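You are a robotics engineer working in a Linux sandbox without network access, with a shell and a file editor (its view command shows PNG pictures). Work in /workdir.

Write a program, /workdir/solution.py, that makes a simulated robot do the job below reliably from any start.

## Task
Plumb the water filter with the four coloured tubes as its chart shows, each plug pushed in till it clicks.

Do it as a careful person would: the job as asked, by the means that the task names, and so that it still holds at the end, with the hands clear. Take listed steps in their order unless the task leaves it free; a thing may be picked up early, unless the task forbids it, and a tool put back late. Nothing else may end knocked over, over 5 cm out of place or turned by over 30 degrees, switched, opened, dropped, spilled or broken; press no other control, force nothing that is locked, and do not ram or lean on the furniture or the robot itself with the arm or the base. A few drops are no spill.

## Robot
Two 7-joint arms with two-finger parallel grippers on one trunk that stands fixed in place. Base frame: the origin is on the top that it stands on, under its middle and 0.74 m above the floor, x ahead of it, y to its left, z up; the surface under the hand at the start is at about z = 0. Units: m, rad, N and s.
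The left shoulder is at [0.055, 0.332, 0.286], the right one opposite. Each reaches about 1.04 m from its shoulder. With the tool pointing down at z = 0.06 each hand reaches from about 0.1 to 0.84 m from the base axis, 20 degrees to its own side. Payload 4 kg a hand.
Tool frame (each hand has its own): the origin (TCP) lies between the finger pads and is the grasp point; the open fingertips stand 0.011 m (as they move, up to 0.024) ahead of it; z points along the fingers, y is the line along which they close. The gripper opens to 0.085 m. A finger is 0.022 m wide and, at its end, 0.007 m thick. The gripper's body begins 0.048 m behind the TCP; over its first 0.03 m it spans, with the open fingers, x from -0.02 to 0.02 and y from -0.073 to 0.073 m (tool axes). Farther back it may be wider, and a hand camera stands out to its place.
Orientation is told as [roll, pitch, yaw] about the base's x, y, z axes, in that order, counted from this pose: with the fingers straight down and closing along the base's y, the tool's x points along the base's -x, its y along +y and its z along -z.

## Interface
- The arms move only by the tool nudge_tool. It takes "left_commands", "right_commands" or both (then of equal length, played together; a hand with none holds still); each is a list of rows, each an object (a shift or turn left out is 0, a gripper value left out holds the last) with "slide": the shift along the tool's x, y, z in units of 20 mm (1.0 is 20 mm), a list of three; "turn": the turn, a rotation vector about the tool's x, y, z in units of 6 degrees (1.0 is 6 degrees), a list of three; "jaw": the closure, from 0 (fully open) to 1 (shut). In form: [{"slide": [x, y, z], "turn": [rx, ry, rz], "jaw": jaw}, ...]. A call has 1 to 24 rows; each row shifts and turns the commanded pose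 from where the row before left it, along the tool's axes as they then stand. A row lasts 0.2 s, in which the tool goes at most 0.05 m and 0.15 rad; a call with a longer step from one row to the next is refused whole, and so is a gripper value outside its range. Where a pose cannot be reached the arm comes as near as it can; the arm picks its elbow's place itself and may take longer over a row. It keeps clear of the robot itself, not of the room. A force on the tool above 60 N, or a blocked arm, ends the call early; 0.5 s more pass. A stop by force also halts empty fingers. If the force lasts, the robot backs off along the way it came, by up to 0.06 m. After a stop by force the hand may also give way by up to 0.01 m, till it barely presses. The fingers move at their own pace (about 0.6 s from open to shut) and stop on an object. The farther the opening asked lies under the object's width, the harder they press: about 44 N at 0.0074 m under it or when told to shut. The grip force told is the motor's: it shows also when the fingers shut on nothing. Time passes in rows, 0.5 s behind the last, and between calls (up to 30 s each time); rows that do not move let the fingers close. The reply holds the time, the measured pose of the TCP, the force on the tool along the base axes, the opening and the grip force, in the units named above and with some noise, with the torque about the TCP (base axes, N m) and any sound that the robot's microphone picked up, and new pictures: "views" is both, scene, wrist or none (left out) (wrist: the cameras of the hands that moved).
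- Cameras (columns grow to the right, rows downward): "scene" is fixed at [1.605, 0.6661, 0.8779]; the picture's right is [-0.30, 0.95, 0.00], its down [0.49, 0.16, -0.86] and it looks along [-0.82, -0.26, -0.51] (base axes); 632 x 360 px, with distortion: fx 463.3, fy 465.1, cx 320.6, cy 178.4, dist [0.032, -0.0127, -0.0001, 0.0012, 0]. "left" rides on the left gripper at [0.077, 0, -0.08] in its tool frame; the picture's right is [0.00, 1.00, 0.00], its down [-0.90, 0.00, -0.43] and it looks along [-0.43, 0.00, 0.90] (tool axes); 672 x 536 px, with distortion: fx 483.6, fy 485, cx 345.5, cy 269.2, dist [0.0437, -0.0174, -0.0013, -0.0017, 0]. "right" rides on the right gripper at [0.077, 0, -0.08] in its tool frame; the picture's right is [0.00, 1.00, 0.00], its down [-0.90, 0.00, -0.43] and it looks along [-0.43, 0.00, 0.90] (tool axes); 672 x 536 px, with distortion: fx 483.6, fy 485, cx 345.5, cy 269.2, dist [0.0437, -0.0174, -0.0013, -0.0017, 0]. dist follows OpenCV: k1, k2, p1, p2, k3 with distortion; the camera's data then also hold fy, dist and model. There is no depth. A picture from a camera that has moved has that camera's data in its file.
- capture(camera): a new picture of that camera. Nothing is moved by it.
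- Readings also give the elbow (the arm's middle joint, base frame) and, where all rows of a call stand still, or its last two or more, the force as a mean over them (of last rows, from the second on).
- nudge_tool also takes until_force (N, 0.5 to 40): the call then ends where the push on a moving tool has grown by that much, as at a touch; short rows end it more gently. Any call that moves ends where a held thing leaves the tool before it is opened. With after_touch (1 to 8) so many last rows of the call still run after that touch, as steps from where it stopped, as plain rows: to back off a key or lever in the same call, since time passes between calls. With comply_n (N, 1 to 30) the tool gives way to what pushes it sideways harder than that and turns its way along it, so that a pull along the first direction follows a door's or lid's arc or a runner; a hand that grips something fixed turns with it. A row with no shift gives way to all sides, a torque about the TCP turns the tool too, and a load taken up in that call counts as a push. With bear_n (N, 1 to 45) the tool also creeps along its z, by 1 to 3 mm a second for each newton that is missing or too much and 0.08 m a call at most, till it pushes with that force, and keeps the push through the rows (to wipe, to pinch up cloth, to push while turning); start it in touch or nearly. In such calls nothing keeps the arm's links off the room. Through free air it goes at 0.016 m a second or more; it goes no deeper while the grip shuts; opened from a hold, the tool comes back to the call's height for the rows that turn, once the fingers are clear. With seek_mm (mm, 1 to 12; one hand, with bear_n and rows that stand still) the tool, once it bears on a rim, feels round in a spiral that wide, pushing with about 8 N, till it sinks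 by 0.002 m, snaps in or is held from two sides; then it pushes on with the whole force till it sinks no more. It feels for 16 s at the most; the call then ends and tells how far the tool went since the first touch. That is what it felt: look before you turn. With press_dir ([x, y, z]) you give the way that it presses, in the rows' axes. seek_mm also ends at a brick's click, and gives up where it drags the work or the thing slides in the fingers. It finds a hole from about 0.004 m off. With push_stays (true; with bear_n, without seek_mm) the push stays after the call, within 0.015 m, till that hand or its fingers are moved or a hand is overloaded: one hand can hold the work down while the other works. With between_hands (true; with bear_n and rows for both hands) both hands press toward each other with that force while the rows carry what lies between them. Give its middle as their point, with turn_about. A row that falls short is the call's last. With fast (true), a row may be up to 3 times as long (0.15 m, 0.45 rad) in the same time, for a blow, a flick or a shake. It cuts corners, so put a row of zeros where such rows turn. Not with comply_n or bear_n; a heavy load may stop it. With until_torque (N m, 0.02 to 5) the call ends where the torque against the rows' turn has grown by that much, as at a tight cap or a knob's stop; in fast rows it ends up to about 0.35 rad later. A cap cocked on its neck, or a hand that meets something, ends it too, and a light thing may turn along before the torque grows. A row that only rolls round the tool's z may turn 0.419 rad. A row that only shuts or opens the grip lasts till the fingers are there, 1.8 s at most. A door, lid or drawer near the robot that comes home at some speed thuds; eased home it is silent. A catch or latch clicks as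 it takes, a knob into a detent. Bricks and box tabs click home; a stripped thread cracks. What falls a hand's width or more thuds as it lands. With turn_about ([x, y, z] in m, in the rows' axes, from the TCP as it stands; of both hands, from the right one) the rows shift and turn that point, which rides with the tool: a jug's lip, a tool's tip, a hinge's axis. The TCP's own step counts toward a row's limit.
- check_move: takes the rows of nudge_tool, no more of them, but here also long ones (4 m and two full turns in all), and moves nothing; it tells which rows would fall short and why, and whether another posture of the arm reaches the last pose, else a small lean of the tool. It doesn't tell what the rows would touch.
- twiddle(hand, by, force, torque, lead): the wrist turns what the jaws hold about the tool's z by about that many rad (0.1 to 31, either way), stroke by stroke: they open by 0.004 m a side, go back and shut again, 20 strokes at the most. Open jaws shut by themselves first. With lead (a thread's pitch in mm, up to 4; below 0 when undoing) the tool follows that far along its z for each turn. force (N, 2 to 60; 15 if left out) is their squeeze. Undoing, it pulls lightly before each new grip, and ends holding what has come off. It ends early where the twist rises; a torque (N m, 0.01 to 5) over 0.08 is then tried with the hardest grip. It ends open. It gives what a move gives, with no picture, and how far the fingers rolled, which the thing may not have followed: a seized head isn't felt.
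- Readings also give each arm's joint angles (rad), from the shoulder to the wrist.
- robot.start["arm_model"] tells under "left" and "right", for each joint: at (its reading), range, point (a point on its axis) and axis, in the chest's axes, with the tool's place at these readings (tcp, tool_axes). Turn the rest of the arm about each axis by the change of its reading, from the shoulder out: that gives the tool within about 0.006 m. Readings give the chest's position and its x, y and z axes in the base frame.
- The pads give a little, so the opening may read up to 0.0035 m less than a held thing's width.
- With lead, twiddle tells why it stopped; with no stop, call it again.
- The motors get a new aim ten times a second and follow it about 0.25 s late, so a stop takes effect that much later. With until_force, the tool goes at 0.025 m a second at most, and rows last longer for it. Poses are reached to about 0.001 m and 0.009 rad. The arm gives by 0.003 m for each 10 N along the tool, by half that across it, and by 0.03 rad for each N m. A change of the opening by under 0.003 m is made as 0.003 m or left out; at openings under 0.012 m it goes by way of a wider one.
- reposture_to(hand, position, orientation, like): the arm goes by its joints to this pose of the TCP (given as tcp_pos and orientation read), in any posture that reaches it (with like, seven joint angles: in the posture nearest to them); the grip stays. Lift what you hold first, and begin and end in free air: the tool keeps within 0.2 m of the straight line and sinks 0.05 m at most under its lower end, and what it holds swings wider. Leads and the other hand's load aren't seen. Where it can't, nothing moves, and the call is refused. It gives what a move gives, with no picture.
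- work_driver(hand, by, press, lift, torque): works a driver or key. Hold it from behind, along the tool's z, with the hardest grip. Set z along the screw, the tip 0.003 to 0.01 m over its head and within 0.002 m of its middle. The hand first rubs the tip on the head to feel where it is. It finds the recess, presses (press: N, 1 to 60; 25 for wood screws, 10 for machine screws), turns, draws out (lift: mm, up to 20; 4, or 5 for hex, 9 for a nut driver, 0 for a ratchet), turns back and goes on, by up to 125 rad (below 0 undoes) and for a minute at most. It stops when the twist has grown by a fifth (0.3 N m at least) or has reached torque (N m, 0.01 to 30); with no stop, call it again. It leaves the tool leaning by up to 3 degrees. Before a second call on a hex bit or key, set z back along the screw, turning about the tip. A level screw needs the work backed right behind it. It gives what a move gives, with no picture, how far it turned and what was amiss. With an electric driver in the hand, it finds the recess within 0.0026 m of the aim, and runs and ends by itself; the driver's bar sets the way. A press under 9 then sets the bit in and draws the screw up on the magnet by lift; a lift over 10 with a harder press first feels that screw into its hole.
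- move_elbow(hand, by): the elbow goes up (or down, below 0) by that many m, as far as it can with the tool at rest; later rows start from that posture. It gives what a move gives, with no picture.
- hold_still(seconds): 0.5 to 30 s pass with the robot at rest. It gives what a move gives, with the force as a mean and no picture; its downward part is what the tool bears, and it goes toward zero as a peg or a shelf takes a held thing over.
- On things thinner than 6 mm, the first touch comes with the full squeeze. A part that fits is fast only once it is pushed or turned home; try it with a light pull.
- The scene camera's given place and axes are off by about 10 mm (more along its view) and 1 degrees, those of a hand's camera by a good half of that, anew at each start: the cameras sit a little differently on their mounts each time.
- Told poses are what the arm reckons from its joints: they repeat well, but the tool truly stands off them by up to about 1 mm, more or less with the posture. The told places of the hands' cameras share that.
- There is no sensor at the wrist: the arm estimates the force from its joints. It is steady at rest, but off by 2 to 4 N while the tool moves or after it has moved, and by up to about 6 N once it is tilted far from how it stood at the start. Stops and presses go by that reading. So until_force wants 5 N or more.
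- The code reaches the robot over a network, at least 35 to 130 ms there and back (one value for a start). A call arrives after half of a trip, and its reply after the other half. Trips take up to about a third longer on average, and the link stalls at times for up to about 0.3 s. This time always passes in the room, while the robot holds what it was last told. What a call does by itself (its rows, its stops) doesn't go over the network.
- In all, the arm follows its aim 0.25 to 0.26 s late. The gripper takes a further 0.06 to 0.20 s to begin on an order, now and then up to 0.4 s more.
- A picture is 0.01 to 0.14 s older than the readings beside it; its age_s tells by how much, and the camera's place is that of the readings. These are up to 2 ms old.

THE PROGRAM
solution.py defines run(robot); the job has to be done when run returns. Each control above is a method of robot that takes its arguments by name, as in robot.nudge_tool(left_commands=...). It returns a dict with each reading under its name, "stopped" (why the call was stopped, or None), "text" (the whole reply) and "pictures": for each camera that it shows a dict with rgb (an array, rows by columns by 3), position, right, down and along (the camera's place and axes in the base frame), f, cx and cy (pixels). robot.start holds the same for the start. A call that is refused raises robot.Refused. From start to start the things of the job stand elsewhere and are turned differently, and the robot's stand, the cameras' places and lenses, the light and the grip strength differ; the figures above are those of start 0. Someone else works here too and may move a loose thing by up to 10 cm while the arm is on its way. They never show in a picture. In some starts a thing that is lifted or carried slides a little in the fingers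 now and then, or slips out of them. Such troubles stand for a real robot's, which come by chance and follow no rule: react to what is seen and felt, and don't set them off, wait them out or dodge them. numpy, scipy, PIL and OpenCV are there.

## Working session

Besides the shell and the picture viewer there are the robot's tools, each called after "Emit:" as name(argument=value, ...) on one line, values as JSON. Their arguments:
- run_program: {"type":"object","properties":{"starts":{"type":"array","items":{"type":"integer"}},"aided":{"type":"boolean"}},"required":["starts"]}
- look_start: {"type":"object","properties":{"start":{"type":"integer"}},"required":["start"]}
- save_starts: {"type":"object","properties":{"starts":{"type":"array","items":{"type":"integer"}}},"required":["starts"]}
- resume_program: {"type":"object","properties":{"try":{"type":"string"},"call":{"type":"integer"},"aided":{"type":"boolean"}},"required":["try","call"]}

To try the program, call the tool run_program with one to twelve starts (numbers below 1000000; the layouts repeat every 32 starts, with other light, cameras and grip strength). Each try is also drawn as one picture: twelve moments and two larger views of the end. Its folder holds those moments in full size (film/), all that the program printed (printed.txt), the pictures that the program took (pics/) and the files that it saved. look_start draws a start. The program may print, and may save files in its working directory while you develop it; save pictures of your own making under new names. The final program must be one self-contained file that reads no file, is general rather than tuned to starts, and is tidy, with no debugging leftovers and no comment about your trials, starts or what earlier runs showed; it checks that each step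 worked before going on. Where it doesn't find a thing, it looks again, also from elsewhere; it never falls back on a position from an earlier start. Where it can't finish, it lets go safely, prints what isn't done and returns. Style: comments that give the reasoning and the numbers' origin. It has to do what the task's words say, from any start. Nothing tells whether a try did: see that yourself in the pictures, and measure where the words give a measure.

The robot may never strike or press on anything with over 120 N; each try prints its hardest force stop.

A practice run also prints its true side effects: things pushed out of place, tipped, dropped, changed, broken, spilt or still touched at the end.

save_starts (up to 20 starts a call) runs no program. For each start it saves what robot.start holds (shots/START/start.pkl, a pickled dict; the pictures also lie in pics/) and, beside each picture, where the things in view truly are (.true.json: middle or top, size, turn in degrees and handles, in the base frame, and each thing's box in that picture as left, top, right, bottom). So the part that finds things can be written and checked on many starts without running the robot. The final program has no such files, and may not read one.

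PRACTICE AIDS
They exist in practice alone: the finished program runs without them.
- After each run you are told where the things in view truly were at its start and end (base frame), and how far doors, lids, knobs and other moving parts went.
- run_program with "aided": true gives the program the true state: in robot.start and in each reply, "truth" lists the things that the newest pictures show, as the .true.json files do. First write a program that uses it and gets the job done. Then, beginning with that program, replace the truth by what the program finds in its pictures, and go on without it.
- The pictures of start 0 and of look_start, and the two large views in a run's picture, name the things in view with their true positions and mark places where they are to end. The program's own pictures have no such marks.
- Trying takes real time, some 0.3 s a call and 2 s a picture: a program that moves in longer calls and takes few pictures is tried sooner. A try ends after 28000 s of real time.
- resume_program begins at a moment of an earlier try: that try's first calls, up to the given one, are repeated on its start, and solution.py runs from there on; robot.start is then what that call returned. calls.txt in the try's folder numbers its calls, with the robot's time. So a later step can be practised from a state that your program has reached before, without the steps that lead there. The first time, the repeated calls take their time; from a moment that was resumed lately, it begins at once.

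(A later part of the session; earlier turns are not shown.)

View /workdir/v/a.png

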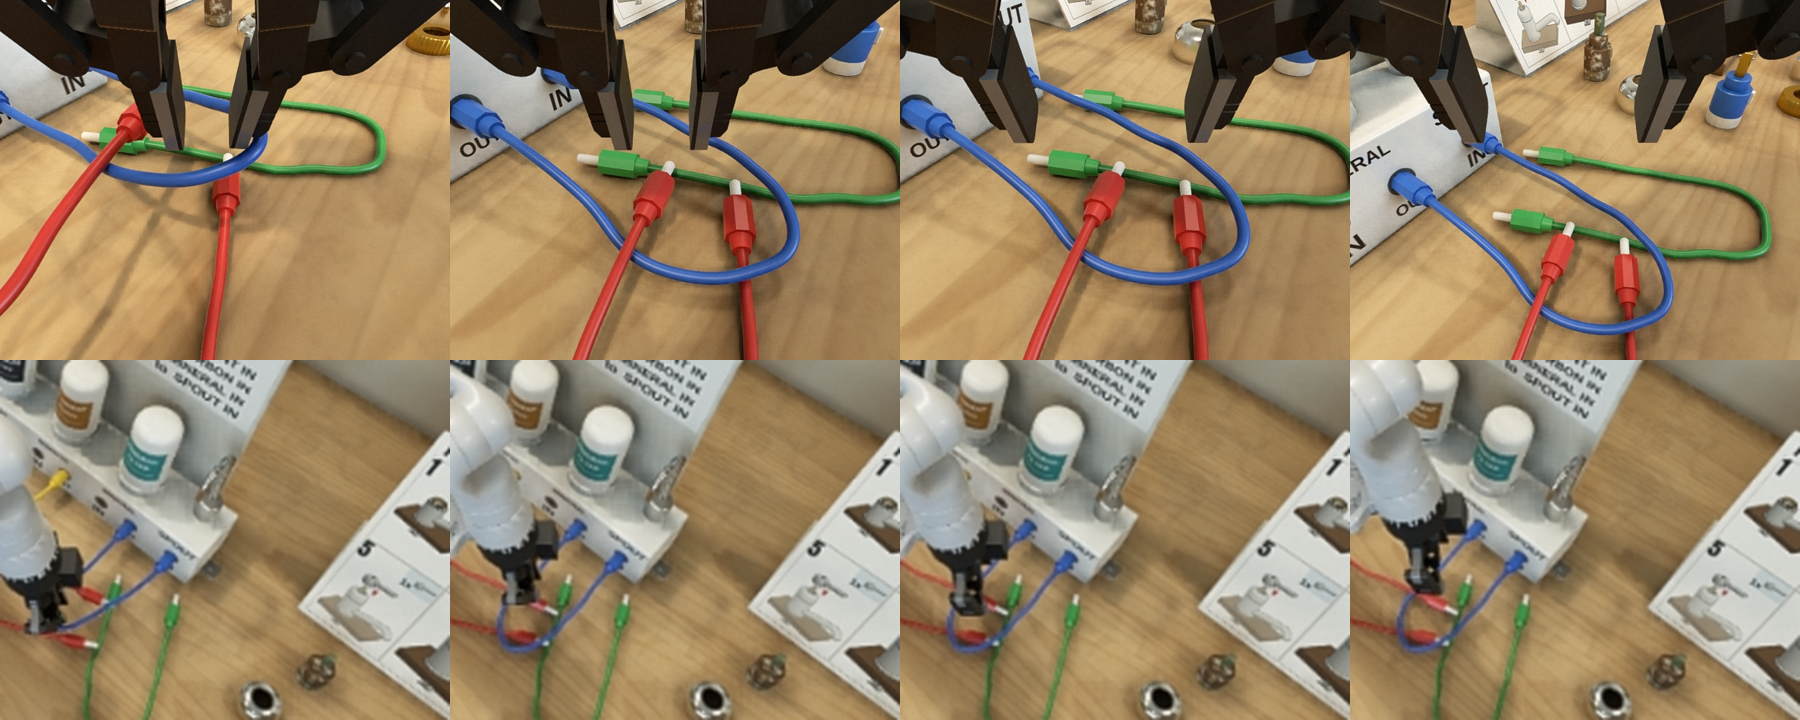

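```bash
cd /workdir && wc -l src/* && cat build.sh && cat src/a_head.py src/e_arm.py src/f_start.py
```

```text
  118 src/a_head.py
   65 src/b_locate.py
   80 src/c_sockets.py
  276 src/d_plugs.py
  314 src/e_arm.py
  109 src/f_start.py
  386 src/g_hand.py
  266 src/h_job.py
   56 src/z_try.py
 1670 total
#!/bin/bash
cd /workdir; cat src/[a-y]_*.py ${1:+src/$1} > solution.py
"""Plumb the water filter: find it, read its chart, and plug in the four tubes with one hand.

Nearly everything is reckoned in the filter's frame: the origin lies on the table under the middle
of the face with the sockets, x points out of that face, y along it to a viewer's right, z up.
Lengths are in metres. The sizes of the filter and the plugs were measured in hand-camera pictures.
"""
import contextlib
import functools
import itertools

import cv2
import numpy as np
from scipy.optimize import least_squares
from scipy.spatial import ConvexHull, cKDTree
from scipy.spatial.transform import Rotation

X, Y, Z = np.eye(3)
COLOURS = ("red", "yellow", "green", "blue")

# The filter: eight sockets in a row, each a dark disc round a hole, and above them the chart,
# which draws that row to a smaller scale as eight black dots with a coloured line under each.
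SOCKET_Y = np.array([-0.215, -0.146, -0.094, -0.026, 0.026, 0.094, 0.146, 0.215])
SOCKETS = np.c_[np.zeros(8), SOCKET_Y, np.full(8, 0.040)]
DISC_RADIUS = 0.011
CHART_X = -0.091
DOTS = np.c_[np.full(8, CHART_X), 0.813 * SOCKET_Y, np.full(8, 0.414)]
DOT_RADIUS = 0.0058


# ---------------------------------------------------------------- geometry and cameras

def turn(vector):
    """The rotation matrix of a rotation vector."""
    return cv2.Rodrigues(np.asarray(vector, float))[0]


def turn_vector(matrix):
    return Rotation.from_matrix(matrix).as_rotvec()


def unit(vector):
    return vector / np.linalg.norm(vector)


class Frame:
    """An upright frame that stands on the table, given by its place and yaw in the base frame."""

    def __init__(self, x=0.0, y=0.0, yaw=0.0):
        self.numbers = np.array([x, y, yaw])
        self.origin = np.array([x, y, 0.0])
        self.axes = turn(yaw * Z)

    def from_base(self, points):
        return (np.asarray(points) - self.origin) @ self.axes

    def to_base(self, points):
        return np.asarray(points) @ self.axes.T + self.origin


class View:
    """A picture and its camera in a frame. mount is how the camera truly sits, as a shift and a
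    rotation vector in the camera's own axes."""

    def __init__(self, picture, frame=Frame(), mount=np.zeros(6)):
        self.picture = picture
        self.rgb = picture["rgb"]
        told = Rotation.from_matrix(np.array([picture[k] for k in ("right", "down", "along")]).T).as_matrix()
        self.position = frame.from_base(picture["position"] + told @ mount[:3])
        self.axes = frame.axes.T @ told @ turn(mount[3:])
        self.focal = np.array([picture["f"], picture.get("fy", picture["f"])])
        self.centre = np.array([picture["cx"], picture["cy"]])
        self.dist = np.array(picture.get("dist", np.zeros(5)), float)
        self.blind = np.zeros(self.rgb.shape[:2], np.uint8)

    def project(self, points):
        """Pixels of points (any shape, x y z last); those behind or far beside the camera land outside."""
        local = (points - self.position) @ self.axes
        depth = np.maximum(local[..., 2], 1e-4)
        x, y = np.clip(local[..., 0] / depth, -1.5, 1.5), np.clip(local[..., 1] / depth, -1.5, 1.5)
        k1, k2, p1, p2, k3 = self.dist
        r2 = np.minimum(x * x + y * y, 2.0)
        gain = 1 + r2 * (k1 + r2 * (k2 + r2 * k3))
        u = x * gain + 2 * p1 * x * y + p2 * (r2 + 2 * x * x)
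        v = y * gain + p1 * (r2 + 2 * y * y) + 2 * p2 * x * y
        return np.stack([u, v], -1) * self.focal + self.centre

    def ray(self, pixel):
        flat = cv2.undistortPoints(((np.asarray(pixel, float) - self.centre) / self.focal).reshape(1, 1, 2),
                                   np.eye(3), self.dist).ravel()
        return self.axes @ np.r_[flat, 1.0]

    def sample(self, image, points):
        """What an image of the picture's size holds where these points appear; NaN beside it."""
        return read_pixels(image, self.project(points))

    def cover(self, corners):
        """Marks the part of the picture that a solid hides."""
        cv2.fillConvexPoly(self.blind, cv2.convexHull(self.project(corners).astype(np.int32)), 1)

    def tints(self):
        return tint_maps(self)


def read_pixels(image, pixels):
    """Bilinear look-up at pixels of any shape."""
    flat = pixels.reshape(-1, 2).astype(np.float32)
    count, row = len(flat), 1024          # remap takes no side over 32767, so fold the list into rows
    flat = np.pad(flat, ((0, row - count % row), (0, 0))).reshape(-1, row, 2)
    values = cv2.remap(image, flat, None, cv2.INTER_LINEAR, borderValue=(np.nan,) * 4)
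    return values.reshape((-1,) + image.shape[2:])[:count].reshape(pixels.shape[:-1] + image.shape[2:])


def log_colour(rgb, blur):
    """Log RGB: light and colour cast then only add a constant. The 10 keeps dark noise down."""
    return np.log(cv2.GaussianBlur(rgb.astype(np.float32), (0, 0), blur) + 10)


# ---------------------------------------------------------------- the arm

class Trouble(Exception):
    """A step that could not be done."""


# What the arm keeps off, as boxes (low corner, high corner) in the filter's frame.
OBSTACLES = np.array([
    [(-0.10, -0.25, 0.0), (0.0, 0.25, 0.08)],           # the block with the sockets
    [(-0.105, -0.22, 0.0), (-0.088, 0.22, 0.505)],      # the chart's board
    [(-0.09, -0.23, 0.0), (-0.010, 0.16, 0.225)],       # canisters and supply nipple
    [(-0.09, 0.20, 0.0), (0.008, 0.23, 0.24)],          # the spout, which juts out over the face
    [(-2.0, -2.0, -1.0), (2.0, 2.0, 0.0)],              # the table
    [(-2.0, -2.0, 0.0), (-0.45, 2.0, 2.0)],             # the wall behind
    [(-2.0, -2.0, 0.81), (-0.22, 2.0, 2.0)],            # the shelf on it
])
# The hand as balls (x, y, z, radius) in the tool's axes: wrist, its sensor pod, palm, knuckles, camera.
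HAND_BALLS = np.array([(0, 0, -0.31, 0.065), (0, 0, -0.26, 0.055), (0, 0, -0.21, 0.052), (0, 0, -0.17, 0.05),
                       (0.06, 0.025, -0.17, 0.035), (0.06, -0.025, -0.17, 0.035), (0, 0, -0.135, 0.042),
                       (0, 0, -0.105, 0.04), (0, 0.05, -0.07, 0.022), (0, -0.05, -0.07, 0.022),
                       (0.083, 0, -0.09, 0.032)])
TOOL_DOWN = np.diag([-1.0, 1.0, -1.0])    # the tool's axes at the orientation (0, 0, 0)
FULL_OPENING = 0.085
FINGERTIP = 0.024                         # how far the nearly shut fingers reach past the TCP
COMFORT = 0.02                            # room beyond which a posture is good enough


def hand_axes(tilt=0.0, roll=0.0, yaw=0.0):
    """Tool axes in the filter's frame, from degrees. At nought the fingers point down and close along
    the face, with the camera away from it. tilt leans the wrist away from the face, roll leans it to
    the left, and yaw turns all that about the vertical."""
    return turn(np.radians(yaw) * Z) @ turn(np.radians(roll) * X) @ turn(np.radians(tilt) * Y) @ np.diag([1.0, -1, -1])


def free_room(centres, radii):
    """The least room between some balls and the obstacles."""
    outside = np.maximum(np.maximum(OBSTACLES[:, 0] - centres[:, None], centres[:, None] - OBSTACLES[:, 1]), 0)
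    return (np.linalg.norm(outside, axis=2).min(axis=1) - radii).min()


def cover_fingers(view, pose, width):
    """Marks the fingers in a hand's view: wedges 22 mm wide, which draw back by 13 mm as they open."""
    tip = FINGERTIP - 0.013 * (width / FULL_OPENING) ** 2 + 0.001
    for side in (1, -1):
        wedge = [(x, side * (width / 2 + y), z) for x in (-0.012, 0.012)
                 for y, z in ((-0.0007, tip), (0.011, tip), (-0.0007, -0.04), (0.04, -0.04))]
        view.cover(pose[0] + wedge @ pose[1].T)


class Arm:
    """One arm. Poses are (position, axes) in its frame, which is the filter's once that is known."""

    def __init__(self, robot, side):
        self.robot, self.side = robot, side
        self.reading = robot.start
        self.model = robot.start["arm_model"][side]
        self.limits = np.array(self.model["range"])
        self.limits[3, 0] = 0.3           # a nearly straight elbow cannot follow the rows
        self.mount = np.zeros(6)
        self.doubt = 0.0                  # by how much the filter may stand elsewhere
        self.wrist_middle = 0.0           # the last joint stays within half a turn of this, so as to wind up no tube
        self.heard = []
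        self.holding = False
        self.set_frame(Frame())

    def set_frame(self, frame):
        self.frame = frame
        chest, chest_axes = np.array(self.robot.start["chest position"]), np.array(self.robot.start["chest axes"])
        self.joint_points = frame.from_base(np.array(self.model["point"]) @ chest_axes + chest)
        self.joint_axes = np.array([unit(a) for a in self.model["axis"]]) @ chest_axes @ frame.axes
        self.rest_position = frame.from_base(np.array(self.model["tcp"]) @ chest_axes + chest)
        self.rest_axes = turn(turn_vector((np.array(self.model["tool_axes"]) @ chest_axes @ frame.axes).T))
        self.aim = self.pose              # the commanded pose, from which the next rows count

    # ---- readings

    @property
    def pose(self):
        axes = Rotation.from_euler("xyz", self.reading[self.side + "_orientation"]).as_matrix() @ TOOL_DOWN
        return self.frame.from_base(self.reading[self.side + "_tcp_pos"]), self.frame.axes.T @ axes

    @property
    def joints(self):
        return np.array(self.reading[self.side + "_joint angles"])

    @property
    def force(self):
        told = self.reading.get(self.side + "_mean force", self.reading[self.side + "_contact_force"])
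        return np.array(told) @ self.frame.axes

    @property
    def width(self):
        return self.reading[self.side + "_width"]

    def call(self, control, **arguments):
        """Calls one of the robot's moves and takes in its reply. Gives why it was stopped or refused, or None."""
        try:
            self.reading = control(**arguments)
        except self.robot.Refused as refusal:
            return str(refusal)
        self.heard += [line for line in self.reading["text"].splitlines() if line.startswith("heard")]
        return self.reading["stopped"]

    def look(self):
        view = View(self.robot.capture(camera=self.side)["pictures"][self.side], self.frame, self.mount)
        cover_fingers(view, self.pose, self.width)
        return view

    # ---- the model

    def chain(self, joints):
        """The tool's pose and each joint's point and axis at these joint angles."""
        rotation, shift = np.eye(3), np.zeros(3)
        points, axes = np.empty((7, 3)), np.empty((7, 3))
        for i, (point, axis) in enumerate(zip(self.joint_points, self.joint_axes)):
            points[i], axes[i] = rotation @ point + shift, rotation @ axis
            rotation = rotation @ turn(axis * (joints[i] - self.model["at"][i]))
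            shift = points[i] - rotation @ point
        return (rotation @ self.rest_position + shift, rotation @ self.rest_axes), points, axes

    def room(self, joints):
        """The least room to an obstacle or (4 rad counting as 1 m) to a joint's limit. The links are
        46 mm in radius; toward the elbow they bulge to 88 mm, each to its own side of that joint.
        The rest is a margin."""
        (position, axes), points, hinges = self.chain(joints)
        along = np.linspace(0, 1, 9)[:, None]
        shoulder, elbow, wrist = points[[1, 3, 5]]
        upper, lower = along * (shoulder - elbow), along * (wrist - elbow)
        centres = np.vstack([elbow + upper, elbow + lower, elbow + 0.36 * upper + 0.05 * hinges[3],
                             elbow + 0.36 * lower - 0.05 * hinges[3], position + HAND_BALLS[:, :3] @ axes.T])
        radii = np.r_[np.repeat((0.066, 0.062, 0.057, 0.057), len(along)), HAND_BALLS[:, 3]]
        to_limit = np.minimum(joints - self.limits[:, 0], self.limits[:, 1] - joints).min()
        return min(free_room(centres, radii) - self.doubt, (to_limit - 0.03) / 4)

    @property
    def floor(self):
        """The least room that a move must leave: none, or a little less than the arm has if that is under none."""
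        return min(0.0, self.room(self.joints) - 0.002)

    def solve(self, joints, pose, rounds=2):
        """Steps to a pose with the least joint motion, as the robot's rows take them. Also gives
        what is left of the way and the direction in which the joints can move with the tool at rest."""
        for _ in range(rounds):
            (position, axes), points, hinges = self.chain(joints)
            error = np.r_[pose[0] - position, cv2.Rodrigues(pose[1] @ axes.T)[0].ravel()]
            left, sizes, right = np.linalg.svd(np.r_[np.cross(hinges, position - points).T, hinges.T])
            step = right[:6].T @ (sizes / (sizes ** 2 + 1e-4) * (left.T @ error))
            joints = joints + step * min(1.0, 0.4 / (np.abs(step).max() + 1e-9))
        return joints, np.linalg.norm(error[:3]) + 0.2 * np.linalg.norm(error[3:]), right[6]

    def rehearse(self, joints, poses):
        """The least room on straight ways through the poses."""
        least = np.inf
        for pose in poses:
            for part in between(self.chain(joints)[0], pose, 0.025, 0.1):
                joints, miss, _ = self.solve(joints, part)
                least = min(least, self.room(joints), 0.05 - 10 * miss)
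        return least

    def swings(self, joints):
        """The postures that the elbow can swing to with the tool at rest, each with how far that is."""
        pose, floor = self.chain(joints)[0], min(0.0, self.room(joints))
        found = [(0.0, joints)]
        for sign in (1, -1):
            posture, heading = joints, sign * self.solve(joints, pose, 1)[2]
            for far in np.arange(1, 21) * 0.15:
                posture, _, free = self.solve(posture + 0.15 * heading, pose)
                heading = free * np.sign(free @ heading)
                if self.room(posture) < floor:
                    break
                found.append((far, posture))
        return found

    def may_reach(self, pose):
        """A quick test of a pose: the hand is free, and the links (0.421 and 0.314 long) span to the wrist."""
        balls = pose[0] + HAND_BALLS[:, :3] @ pose[1].T
        return 0.245 < np.linalg.norm(balls[0] - self.joint_points[1]) < 0.725 and free_room(balls, HAND_BALLS[:, 3]) > 0

    def posture_for(self, pose):
        """The roomiest posture at a pose and its room; below nought, the pose is out of the question.
        The search starts from the elbow up or out, over the line from the shoulder to the wrist."""
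        if not self.may_reach(pose):
            return None, -1.0
        reach = pose[0] + pose[1] @ HAND_BALLS[0, :3] - self.joint_points[1]
        up = self.joint_axes[0, 2]
        heading = np.arctan2(*(self.frame.axes @ reach)[1::-1])
        best = None, -1.0
        for out in (0.0, 0.7, -0.7, 1.3, -1.3):
            seed = np.array([up * (heading - 0.6 * out), 0.6 + 0.3 * out ** 2, up * -1.2 * out, 1.5, 0, 1.0, self.wrist_middle])
            seed[6] += turn_vector(pose[1] @ self.chain(seed)[0][1].T) @ self.chain(seed)[2][6]
            joints, miss, _ = self.solve(seed, pose, 14)
            room = self.room(joints) if miss < 0.002 else -1.0
            if room > best[1]:
                best = joints, room
            if room > COMFORT:
                return best
        if best[0] is not None:
            best = max(((posture, self.room(posture)) for _, posture in self.swings(best[0])), key=lambda b: b[1])
        return best

    def room_at(self, *poses):
        return min(self.posture_for(pose)[1] for pose in poses)

    # ---- moving

    def play(self, rows, **options):
        """Plays rows. Gives why they were stopped, or None."""
        for first in range(0, len(rows), 24):
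            stopped = self.call(self.robot.nudge_tool, **{self.side + "_commands": rows[first:first + 24]}, **options)
            if stopped:
                self.aim = self.pose
                return stopped
        return None

    def rows_to(self, pose, step=0.03):
        """The rows that take the commanded pose straight to a pose, at step metres a row."""
        rows = []
        for part in between(self.aim, pose, step, min(0.12, 8 * step)):
            position, axes = self.aim
            rows.append({"slide": (axes.T @ (part[0] - position) / 0.02).tolist(),
                         "turn": (turn_vector(axes.T @ part[1]) / np.radians(6)).tolist()})
            self.aim = part
        return rows

    def slide(self, pose, step=0.03, rest=0, **options):
        return self.play(self.rows_to(pose, step) + [{}] * rest, **options)

    def reposture(self, joints, pose=None):
        """Goes to these joint angles, with the tool exactly at a pose if one is given."""
        pose = pose or self.chain(joints)[0]
        orientation = Rotation.from_matrix(self.frame.axes @ pose[1] @ TOOL_DOWN).as_euler("xyz")
        stopped = self.call(self.robot.reposture_to, hand=self.side, position=self.frame.to_base(pose[0]).tolist(),
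                            orientation=orientation.tolist(), like=joints.tolist())
        self.aim = self.pose if stopped else pose
        if stopped:
            raise Trouble(stopped)

    def blend(self, goal, through=()):
        """Postures that blend the joints over to a goal while the TCP keeps to straight lines through
        some places. They lie close together, which leaves the robot no other way."""
        start = self.joints
        places = np.array([self.chain(start)[0][0], *through, self.chain(goal)[0][0]])
        lengths = np.cumsum(np.r_[0, np.linalg.norm(np.diff(places, axis=0), axis=1) + 1e-6])
        count = int(max(np.abs(goal - start).max() / 0.6, lengths[-1] / 0.08)) + 1
        return [self.bend_to(start + (goal - start) * way / lengths[-1], np.array([np.interp(way, lengths, p) for p in places.T]))
                for way in np.union1d(np.linspace(0, lengths[-1], count + 1), lengths)[1:]]

    def change_posture(self, pose):
        """Goes to a pose by the joints, into the posture that suits it best; tells whether there was room."""
        goal, room = self.posture_for(pose)
        postures = self.blend(goal) if room > 0 else []
        if not postures or min(self.room(joints) for joints in postures) < self.floor - 0.008:
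            return False
        for joints in postures[:-1]:
            self.reposture(joints)
        self.reposture(goal, pose)
        return True

    def bend_to(self, joints, place):
        """The nearest posture with the TCP at a place and the hand as upright as it was, or as
        nearly so as the limits of the joints allow."""
        axes = self.chain(joints)[0][1]
        for _ in range(12):
            joints = np.clip(self.solve(joints, (place, axes))[0], *(self.limits + (0.06, -0.06)).T)
            axes = self.chain(joints)[0][1]
        return joints

    def prepare(self, poses):
        """Swings the elbow as little as gives room on the way through the poses; tells that room."""
        room = self.rehearse(self.joints, poses)
        if room >= COMFORT:
            return room
        tried = [(self.rehearse(posture, poses), far, posture) for far, posture in self.swings(self.joints)]
        room, far, posture = max(tried, key=lambda t: min(t[0], 1.5 * COMFORT) - 0.005 * t[1])
        if far > 0 and room > 0:
            start, pose = self.joints, self.aim
            # The joints move in proportion, so short swings keep the tool in its place.
            try:
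                for share in np.linspace(0, 1, int(far / 0.5) + 2)[1:]:
                    self.reposture(self.solve(start + share * (posture - start), self.chain(start)[0], 4)[0], pose)
            except Trouble:
                return self.rehearse(self.joints, poses)
        return room

    def move(self, pose, then=(), step=0.03, **options):
        """A straight move through free air, in a posture that also suits the poses that follow."""
        if self.prepare([pose, *then]) < self.floor and (not then or self.prepare([pose]) < self.floor):
            if not self.change_posture(pose):
                raise Trouble("no clear way for the arm")
        start = self.aim
        for _ in range(3):
            stopped = self.slide(pose, step, **options)
            if stopped and (self.holding or "left the tool" not in stopped):
                # A taut tube clings to the fingers; a few centimetres back it drops off.
                self.slide(between(self.aim, start, 0.05)[0], 0.01)
                raise Trouble(stopped)
            # The arm scatters round its aim by half a millimetre; what is more is an error of the aim.
            off = np.linalg.norm(self.pose[0] - pose[0]) + 0.1 * np.linalg.norm(turn_vector(self.pose[1] @ pose[1].T))
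            self.aim = between(self.aim, self.pose, count=2)[0] if off < 0.003 else self.pose
            if off < 0.003:
                return
        raise Trouble("the arm does not reach its pose")

    def open_to(self, width):
        self.play([{"jaw": float(1 - width / FULL_OPENING)}])


def between(start, end, step=1.0, angle=1.0, count=None):
    """Evenly spaced poses after start, up to and with end."""
    shift, spin = end[0] - start[0], turn_vector(end[1] @ start[1].T)
    count = count or int(max(np.linalg.norm(shift) / step, np.linalg.norm(spin) / angle)) + 1
    return [(start[0] + shift * k / count, turn(spin * k / count) @ start[1]) for k in range(1, count + 1)]


# ---------------------------------------------------------------- getting ready

def hand_pose(x, y, z, tilt=0.0, roll=0.0, yaw=0.0):
    return np.array([x, y, z]), hand_axes(tilt, roll, yaw)


# Poses from which the hand camera sees the face, from far to near and from different sides, so that
# an error of its mount cannot pass for a shift of the filter.
OVERVIEW = hand_pose(0.14, -0.15, 0.33, 20, 0, -25)
FACE_VIEWS = [hand_pose(0.12, -0.06, 0.19, 20, 0, -35), hand_pose(0.10, 0.04, 0.17, 10, 10, 30),
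              hand_pose(0.09, 0.09, 0.09, 20, 15, 0), hand_pose(0.11, -0.03, 0.09, 35, 0, -15),
              hand_pose(0.09, -0.12, 0.09, 15, 0, 10)]
CHART_VIEWS = [hand_pose(0.13, -0.20, 0.43, 63, 0, -35), hand_pose(0.10, -0.15, 0.41, 62, 0, -30),
               hand_pose(0.12, -0.25, 0.43, 60, 0, -45)]


def find_filter(robot):
    """Both arms, set to the filter's rough frame. If it does not show, the hands may be hiding it:
    they rise and draw in toward their shoulders bit by bit, and all cameras look again."""
    arms = [Arm(robot, side) for side in ("left", "right")]
    for _ in range(4):
        for camera in ("scene", "left", "right"):
            frame = locate_filter(robot.capture(camera=camera)["pictures"][camera])
            if frame is not None:
                for arm in arms:
                    arm.set_frame(frame)
                return arms
        for arm in arms:
            inward = unit((arm.joint_points[1] - arm.aim[0]) * (1, 1, 0))
            arm.slide((arm.aim[0] + 0.04 * inward + 0.01 * Z, arm.aim[1]), 0.005, until_force=7)
    raise Trouble("the filter does not show")


def get_ready(arms):
    """Takes the arm that is nearer to the sockets to the overview, and the other one out of its way."""
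    for arm in arms:
        arm.doubt = 0.03
    arm, idle = sorted(arms, key=lambda a: np.linalg.norm(a.joint_points[1] - 0.1 * X))
    if idle.pose[0][0] > -0.05:
        ahead = idle.frame.axes @ (idle.pose[0] - idle.joint_points[1])
        for _ in range(2):
            idle.reposture(idle.joints - np.eye(7)[0] * np.arctan2(ahead[1], ahead[0]) * idle.joint_axes[0, 2] / 2)
    posture, room = arm.posture_for(OVERVIEW)
    if room < 0:
        raise Trouble("the filter is out of reach")
    x, y, z = arm.pose[0]
    if x < 0 and y > -0.295:
        # A finger may be behind the board: lift the tips over its top, but no more, for the shelf.
        while z < 0.534:
            z = min(z + 0.04, 0.535)
            arm.reposture(arm.bend_to(arm.joints, np.array([x, y, z])))
    for joints in arm.blend(posture, [np.array([max(x, 0.09), min(y - 0.02, -0.15), z])]):
        arm.reposture(joints)
    arm.wrist_middle = arm.posture_for(hand_pose(0.1, 0.0, 0.1, 20))[0][6]
    return arm


def measure_filter(arm):
    """Sets the arm's frame and its camera's mount from the sockets' rims."""
    view = View(arm.look().picture)
    place, score = refine_place(view, log_colour(view.rgb, 1.5), np.insert(arm.frame.numbers, 2, 0.0))
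    log("overview", place, score)
    if score > 6:
        arm.set_frame(Frame(*place[[0, 1, 3]]))
        arm.doubt = 0.01
    for _ in range(3):
        sightings, miss = [], np.inf
        for pose in FACE_VIEWS:
            with contextlib.suppress(Trouble):
                arm.move(pose)
                view = arm.look()
                rims = find_rims(view, 0.006 if len(sightings) > 1 else 0.02, 0.6)
                log("rims", [r[0] for r in rims])
                if len(rims) > 1:
                    point = arm.pose[0] + 0.008 * arm.pose[1][:, 2]
                    sightings.append((view.picture, rims, arm.frame.to_base(point), finger_column(view, point)))
                    frame, arm.mount, miss = calibrate(sightings, arm.frame)
                    arm.set_frame(frame)
                    log("CAL", *frame.numbers.round(5), *arm.mount.round(5), round(miss, 3))
        # A pixel is 0.3 mm on the face in these views.
        if len(sightings) > 2 and miss < 0.5:
            arm.doubt = 0.0
            return
    raise Trouble("the sockets could not be measured")


def chart_colours(view):
    """The colour of the line under each of the chart's dots, or None for one that does not show.
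    Each line is sought 10 mm to either side, in a strip 12 to 17 mm under its dot."""
    image = log_colour(view.rgb, 0.6)
    strip = np.array([[y * Y - z * Z for z in np.linspace(0.012, 0.017, 6)] for y in np.linspace(-0.01, 0.01, 41)])
    inks = np.array([unit(np.subtract(swatch[2], np.mean(swatch[2]))) for swatch in SWATCHES])
    colours = []
    for dot in DOTS:
        seen = view.sample(image, dot + strip).mean(axis=1)
        likeness = (seen - np.median(seen, axis=0)) @ inks.T
        colours.append(int(likeness.max(axis=0).argmax()) if likeness.max() > 0.2 else None)
    return colours


def read_chart(arm):
    """The colour that belongs in each socket; a reading counts once it gives each tube two ends."""
    for pose in CHART_VIEWS:
        with contextlib.suppress(Trouble):
            arm.move(pose)
            colours = chart_colours(arm.look())
            if all(colours.count(colour) == 2 for colour in range(len(COLOURS))):
                return colours
    raise Trouble("the chart could not be read")
```

```bash
cd /workdir && cat src/h_job.py | head -420
```

```text
# ---------------------------------------------------------------- the job

# Overlapping views of the table; they are staggered, so that a tube's height shows whichever way it runs.
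SURVEY = [hand_pose(0.12, -0.21, 0.25, -12), hand_pose(0.17, -0.09, 0.25, -12), hand_pose(0.23, -0.05, 0.24, 0, 10),
          hand_pose(0.11, 0.02, 0.25, -12, 12), hand_pose(0.15, 0.13, 0.23, -12, 17)]
# Where those views are moved to when a step has failed, so that what was hidden shows.
ELSEWHERE = np.array([(0, 0, 0), (0.025, -0.03, -0.01), (0, -0.05, 0.02)])
PATIENCE = 6              # rounds on one plug before another tube has its turn
ROUNDS = 8 * 10           # ten for each plug


def survey(arm, shift):
    views = []
    for position, axes in SURVEY if arm.aim[0][1] < -0.03 else SURVEY[::-1]:
        pose = position + shift, axes
        # A view that the arm cannot get to may be done without.
        with contextlib.suppress(Trouble):
            # With the upper arm bent back over the shoulder or the wrist flipped, rows would wind up the joints.
            askew = arm.joints[1] < 0 or (views and arm.joints[5] < 0)
            if not (askew and arm.change_posture(pose)):
                # On the way up a loop may be round the fingers, so they go by feel and open only then.
                arm.move(pose, **({} if views else {"until_force": 12}))
            if arm.width < FULL_OPENING - 0.003:
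                arm.open_to(FULL_OPENING)
            views.append(arm.look())
    if len(views) < 3:
        raise Trouble("the table could not be looked at")
    return Scene(views)


def look_closer(arm, scene, plug, grip):
    """The plug as it shows from over a grip on it. The scene takes that view in."""
    view = hover(arm, grip)
    places = plug.middle + np.mgrid[-0.008:0.009:0.002, -0.008:0.009:0.002, 0:1].reshape(3, -1).T
    if not any(found.axes[:, 0] @ plug.axes[:, 0] > 0.8 for found in match_plugs([view], plug.colour, places)):
        raise Trouble("the plug has moved")
    plug = fit_plug([view, *scene.views_of(plug)], plug, np.array([0.003, 0.003, 0.003]), np.array([0.05, 0.1, 0.1]))
    if plug.middle[2] < LYING + 0.002 and abs(plug.axes[2, 0]) < 0.08:
        # One that lies flat on the table is told best by the near view alone.
        flat = Plug(plug.colour, np.r_[plug.middle[:2], LYING], axes_along(plug.axes[:, 0] * (1, 1, 0)))
        plug = fit_plug([view], flat, np.array([0.002, 0.002, 0.0002]), np.array([0.05, 0.01, 0.1]))
    log("closer", plug)
    if plug.match < 0.75:
        raise Trouble("the plug has moved")
    scene.add(view)
    return plug


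class Tube:
    """One of the four tubes: its two sockets, which of them it is plugged into, and how the work on
    it has gone since its last click."""

    def __init__(self, colour, chart):
        self.colour = colour
        self.sockets = [socket for socket, wanted in enumerate(chart) if wanted == colour]
        self.plugged = []
        self.rounds = self.setbacks = 0
        # Plugged in, it hovers over the table as half an ellipse, 0.185 deep.
        ends, angles = SOCKET_Y[self.sockets], np.linspace(0, np.pi, 60)
        self.centre, self.radii = np.array([0, ends.mean()]), np.array([0.185, np.ptp(ends) / 2])
        self.loop = self.centre + self.radii * np.c_[np.sin(angles), np.cos(angles)]

    @property
    def done(self):
        return len(self.plugged) == 2

    def strain(self, middle, yaw):
        """How far the loose plug is from where it would lie without friction, if the other is in:
        a tube springs back to a U 0.08 wide. The farther out the plug lies, the wider that U gapes,
        and friction does not hold it any narrower."""
        if not self.plugged:
            return 0.0
        socket_y = SOCKET_Y[self.plugged[0]]
        out, width = middle[..., 0], (middle[..., 1] - socket_y) * np.sign(self.centre[1] - socket_y)
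        return np.hypot(out - 0.03, width - 0.08) + 0.06 * np.abs(yaw) + 4 * over(0.045 + 0.5 * out, width)

    def crosses(self, other):
        """Whether the chart has the two tubes run over each other."""
        return other is not self and self.sockets[0] < other.sockets[1] and other.sockets[0] < self.sockets[1]

    def weaves(self, plug, socket):
        """Whether a plug would have to be lifted out of this tube's loop to get to a socket."""
        inside = np.linalg.norm((plug.middle[:2] - self.centre) / self.radii) < 1
        return inside and not self.sockets[0] < socket < self.sockets[1]

    def loose_plugs(self, scene):
        """Its loose plugs, from left to right. If none shows, the tube is followed from its plugged
        end, and its far end is taken for the plug."""
        plugs = []
        for rough in scene.rough_plugs(self.colour, self.plugged)[:4]:
            views = scene.views_of(rough)
            if views and len(plugs + self.plugged) < 2 and all(np.linalg.norm(rough.middle - p.middle) > 0.015 for p in plugs):
                plug = fit_plug(views, rough, np.array([0.003, 0.003, 0.004]), np.array([0.05, 0.1, 0.15]))
                log("  loose", rough, plug)
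                if rough.match + plug.match > 1.6 and plug.middle[2] > 0:
                    plugs.append(plug)
                    scene.add_stem(plug)
        if not plugs and self.plugged:
            ends = scene.trace(plug_at_socket(self.colour, self.plugged[0]))[-1:]
            plugs = [Plug(self.colour, end.middle, end.axes @ FACING) for end in ends]
        return sorted(plugs, key=lambda plug: plug.middle[1])

    def choices(self, scene):
        """The steps that could come next, as (plug, socket, the places that the fingers will have to get at)."""
        plugs = self.loose_plugs(scene)
        if self.plugged:
            return [(plug, socket, [plug.middle[:2]]) for plug in plugs for socket in set(self.sockets) - set(self.plugged)]
        steps = []
        for end, side in ((0, 1), (-1, -1)) if plugs else ():
            plug, socket = plugs[end], self.sockets[end]
            # The other plug must stay on its own side, or the tube would cross itself. It is dragged
            # along to within 0.21 of the socket.
            apart = side * (plugs[-1 - end].middle[1] - SOCKET_Y[socket])
            if apart > 0.03:
                steps.append((plug, socket, [plug.middle[:2], (0.11, SOCKET_Y[socket] + side * np.clip(apart, 0.08, 0.21))]))
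        return steps


def next_step(arm, scene, tubes):
    """The tube, plug and socket to do next. A tube that is half done is finished first, as it sprawls
    over the others, and one that has given much trouble waits. Next comes one that is to cross no
    other, before their loops lie in its way. Else the order is taken in which the finished loops
    least hinder the fingers and enclose the fewest loose plugs."""
    done = [tube for tube in tubes if tube.done]
    choices = {tube: steps for tube in tubes if not tube.done and (steps := tube.choices(scene))}
    if not choices:
        raise Trouble("no loose plug shows")

    def hindrance(step, earlier):
        plug, socket, places = step
        return sum(sum(1 - ramp(np.linalg.norm(tube.loop - place, axis=1).min(), 0.02, 0.045) for place in places)
                   + 1.5 * tube.weaves(plug, socket) for tube in (*done, *earlier))

    def rank(tube, step):
        later = min(sum(min(hindrance(other, (tube, *order[:n])) for other in choices[order[n]]) for n in range(len(order)))
                    for order in itertools.permutations(set(choices) - {tube}))
        gap = best_grip(arm, scene, plug_grips(step[0]))[1]
        far = abs(step[0].middle[1] - SOCKET_Y[step[1]])
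        log("  rank", step[0], step[1], "now %.2f later %.2f gap %.1f" % (hindrance(step, ()), later, 1000 * gap))
        return hindrance(step, ()) + later + 1.5 * (1 - ramp(gap, -0.004, 0.001)) - 0.5 * far

    def urgency(tube):
        return tube.rounds // PATIENCE, not tube.plugged, any(tube.crosses(other) for other in tubes)

    def best_of(candidates):
        tube, step = min(((tube, step) for tube in candidates for step in choices[tube]), key=lambda choice: rank(*choice))
        return tube, step[0], step[1]

    first = min(map(urgency, choices))
    tube, plug, socket = best_of(tube for tube in choices if urgency(tube) == first)
    # A plug that is lifted out of a loose tube which lies on its own would hook that one, so the upper goes first.
    upper = [other for other in choices if other is not tube and not tube.plugged and other.rounds < PATIENCE
             and scene.depth_in(other.colour, plug.middle) > 0.015 and scene.under(plug, other.colour)]
    return best_of(upper) if upper else (tube, plug, socket)


class Step:
    """A loose plug that is to go into a socket, and the finished loops that its tube runs under."""

    def __init__(self, scene, tubes, tube, plug, socket):
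        self.scene, self.tube, self.plug, self.socket = scene, tube, plug, socket
        self.tries = tube.rounds % PATIENCE
        self.above = {other: places for other in tubes if other.done and (places := scene.under(plug, other.colour))}
        # A tube that runs under a loop and is then carried over it gets linked with it like a chain. Two that
        # cross anyway have the slack for that; from under any other it is drawn out first, if that will go.
        self.traps = [other for other in self.above if tube.rounds < PATIENCE and not other.crosses(tube)
                      and scene.cuts(other.colour, plug.middle[None], SOCKETS[socket]) > 0]
        self.skip = max((self.above[other][0] + 4 for other in self.traps), default=0)

    def drawback(self, middles, yaws):
        """What it costs, in metres of way, to lay the plug down at these places and yaws.
        Friction holds it little farther out than where it has been dragged to."""
        holds = max(0.12, self.tube.strain(self.plug.middle, self.plug.yaw) - 0.01)
        return (2 * over(self.tube.strain(middles, yaws), holds)
                + sum(8 * over(self.scene.cuts(other.colour, middles, SOCKETS[self.socket]), -0.025) for other in self.traps))


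def fetch(arm, scene, step):
    """Plugs in a loose plug, or else brings it to where that can be done. Tells whether it clicked."""
    tube = step.tube
    if not step.traps and tube.setbacks < 2 and step.plug.match > 0:
        grip, gap = best_grip(arm, scene, plug_grips(step.plug))
        if grip is not None:
            step.plug = look_closer(arm, scene, step.plug, grip)
            grip, gap = best_grip(arm, scene, plug_grips(step.plug))
        # The cloud is a little fatter than the tubes, so when it takes long a tighter grip is worth a try.
        if grip is not None and gap > -0.0005 * min(tube.rounds, PATIENCE):
            log("grip", grip.lean, "sink %.1f gap %.1f" % (1000 * grip.sink, 1000 * gap), "woven" * int(any(other.weaves(step.plug, step.socket) for other in step.above)))
            return plug_in(arm, grip, step.socket, any(other.weaves(step.plug, step.socket) for other in step.above))
        log("FREE gap %.1f" % (1000 * gap))
    log(*["TRAP %s %s" % (COLOURS[t.colour], step.above[t]) for t in step.traps])
    tube.setbacks = 0
    free_plug(arm, scene, step)
    return False


def drawn_out(scene, chart):
    """The sockets whose plugs seem to stand out. From this far, colours bleed by up to 2 mm."""
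    return {socket for socket, colour in enumerate(chart) for view in scene.views_of(plug_at_socket(colour, socket))[:1]
            if stands_out(view, colour, socket)[1] > 0.002}


def plumb(arm, chart, home):
    """Looks at the table and does the next thing, till all plugs are in. home is the set of sockets
    whose plugs are known to be home and still show there."""
    tubes = [Tube(colour, chart) for colour in range(len(COLOURS))]
    troubles, doubted, inspected = 0, set(), False
    for rounds_left in range(ROUNDS, -1, -1):
        tube = None
        try:
            scene = survey(arm, ELSEWHERE[troubles % len(ELSEWHERE)])
            # A plug that has clicked may well be hidden under another tube.
            filled = {socket for socket, colour in enumerate(chart)
                      if scene.shows_in(socket, chart if socket in home else [colour], socket in home)} - doubted
            home &= filled
            if len(home) == len(SOCKETS) and not inspected:
                home -= drawn_out(scene, chart)
                inspected = True
            log("=== t", arm.reading["clock"], "filled", filled, "home", home if home != filled else "")
            if len(home) == len(SOCKETS) or not rounds_left:
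                return
            for each in tubes:
                each.plugged = sorted(filled.intersection(each.sockets))
            if filled - home:
                socket = min(filled - home, key=lambda s: tubes[chart[s]].rounds)
                # Should it be a loose plug that only lies before the socket, the next round takes it for one.
                tube, doubted = tubes[chart[socket]], {socket}
                clicked = press_home(arm, tube.colour, socket)
                doubted = set()
            else:
                doubted = set()
                tube, plug, socket = next_step(arm, scene, tubes)
                log("next", plug, socket)
                clicked = fetch(arm, scene, Step(scene, tubes, tube, plug, socket))
            troubles = 0
            tube.rounds += 1
            if clicked:
                home.add(socket)
                tube.rounds = tube.setbacks = 0
        except Trouble as trouble:
            log("TROUBLE", trouble)
            troubles += 1
            if tube:
                tube.rounds += 1
                tube.setbacks += 1
            set_down(arm)


def run(robot):
    chart, home = None, set()
    try:
        arm = get_ready(find_filter(robot))
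        measure_filter(arm)
        chart = read_chart(arm)
        plumb(arm, chart, home)
    except Trouble as trouble:
        print(f"Stopped, as {trouble}.")
    if chart is None:
        print("Not done: no tube is plugged in.")
    elif len(home) < len(chart):
        missing = [f"{COLOURS[colour]} in socket {socket + 1}" for socket, colour in enumerate(chart) if socket not in home]
        print("Not done (sockets counted from the left):", ", ".join(missing))
    else:
        print("All eight plugs are home.")
```

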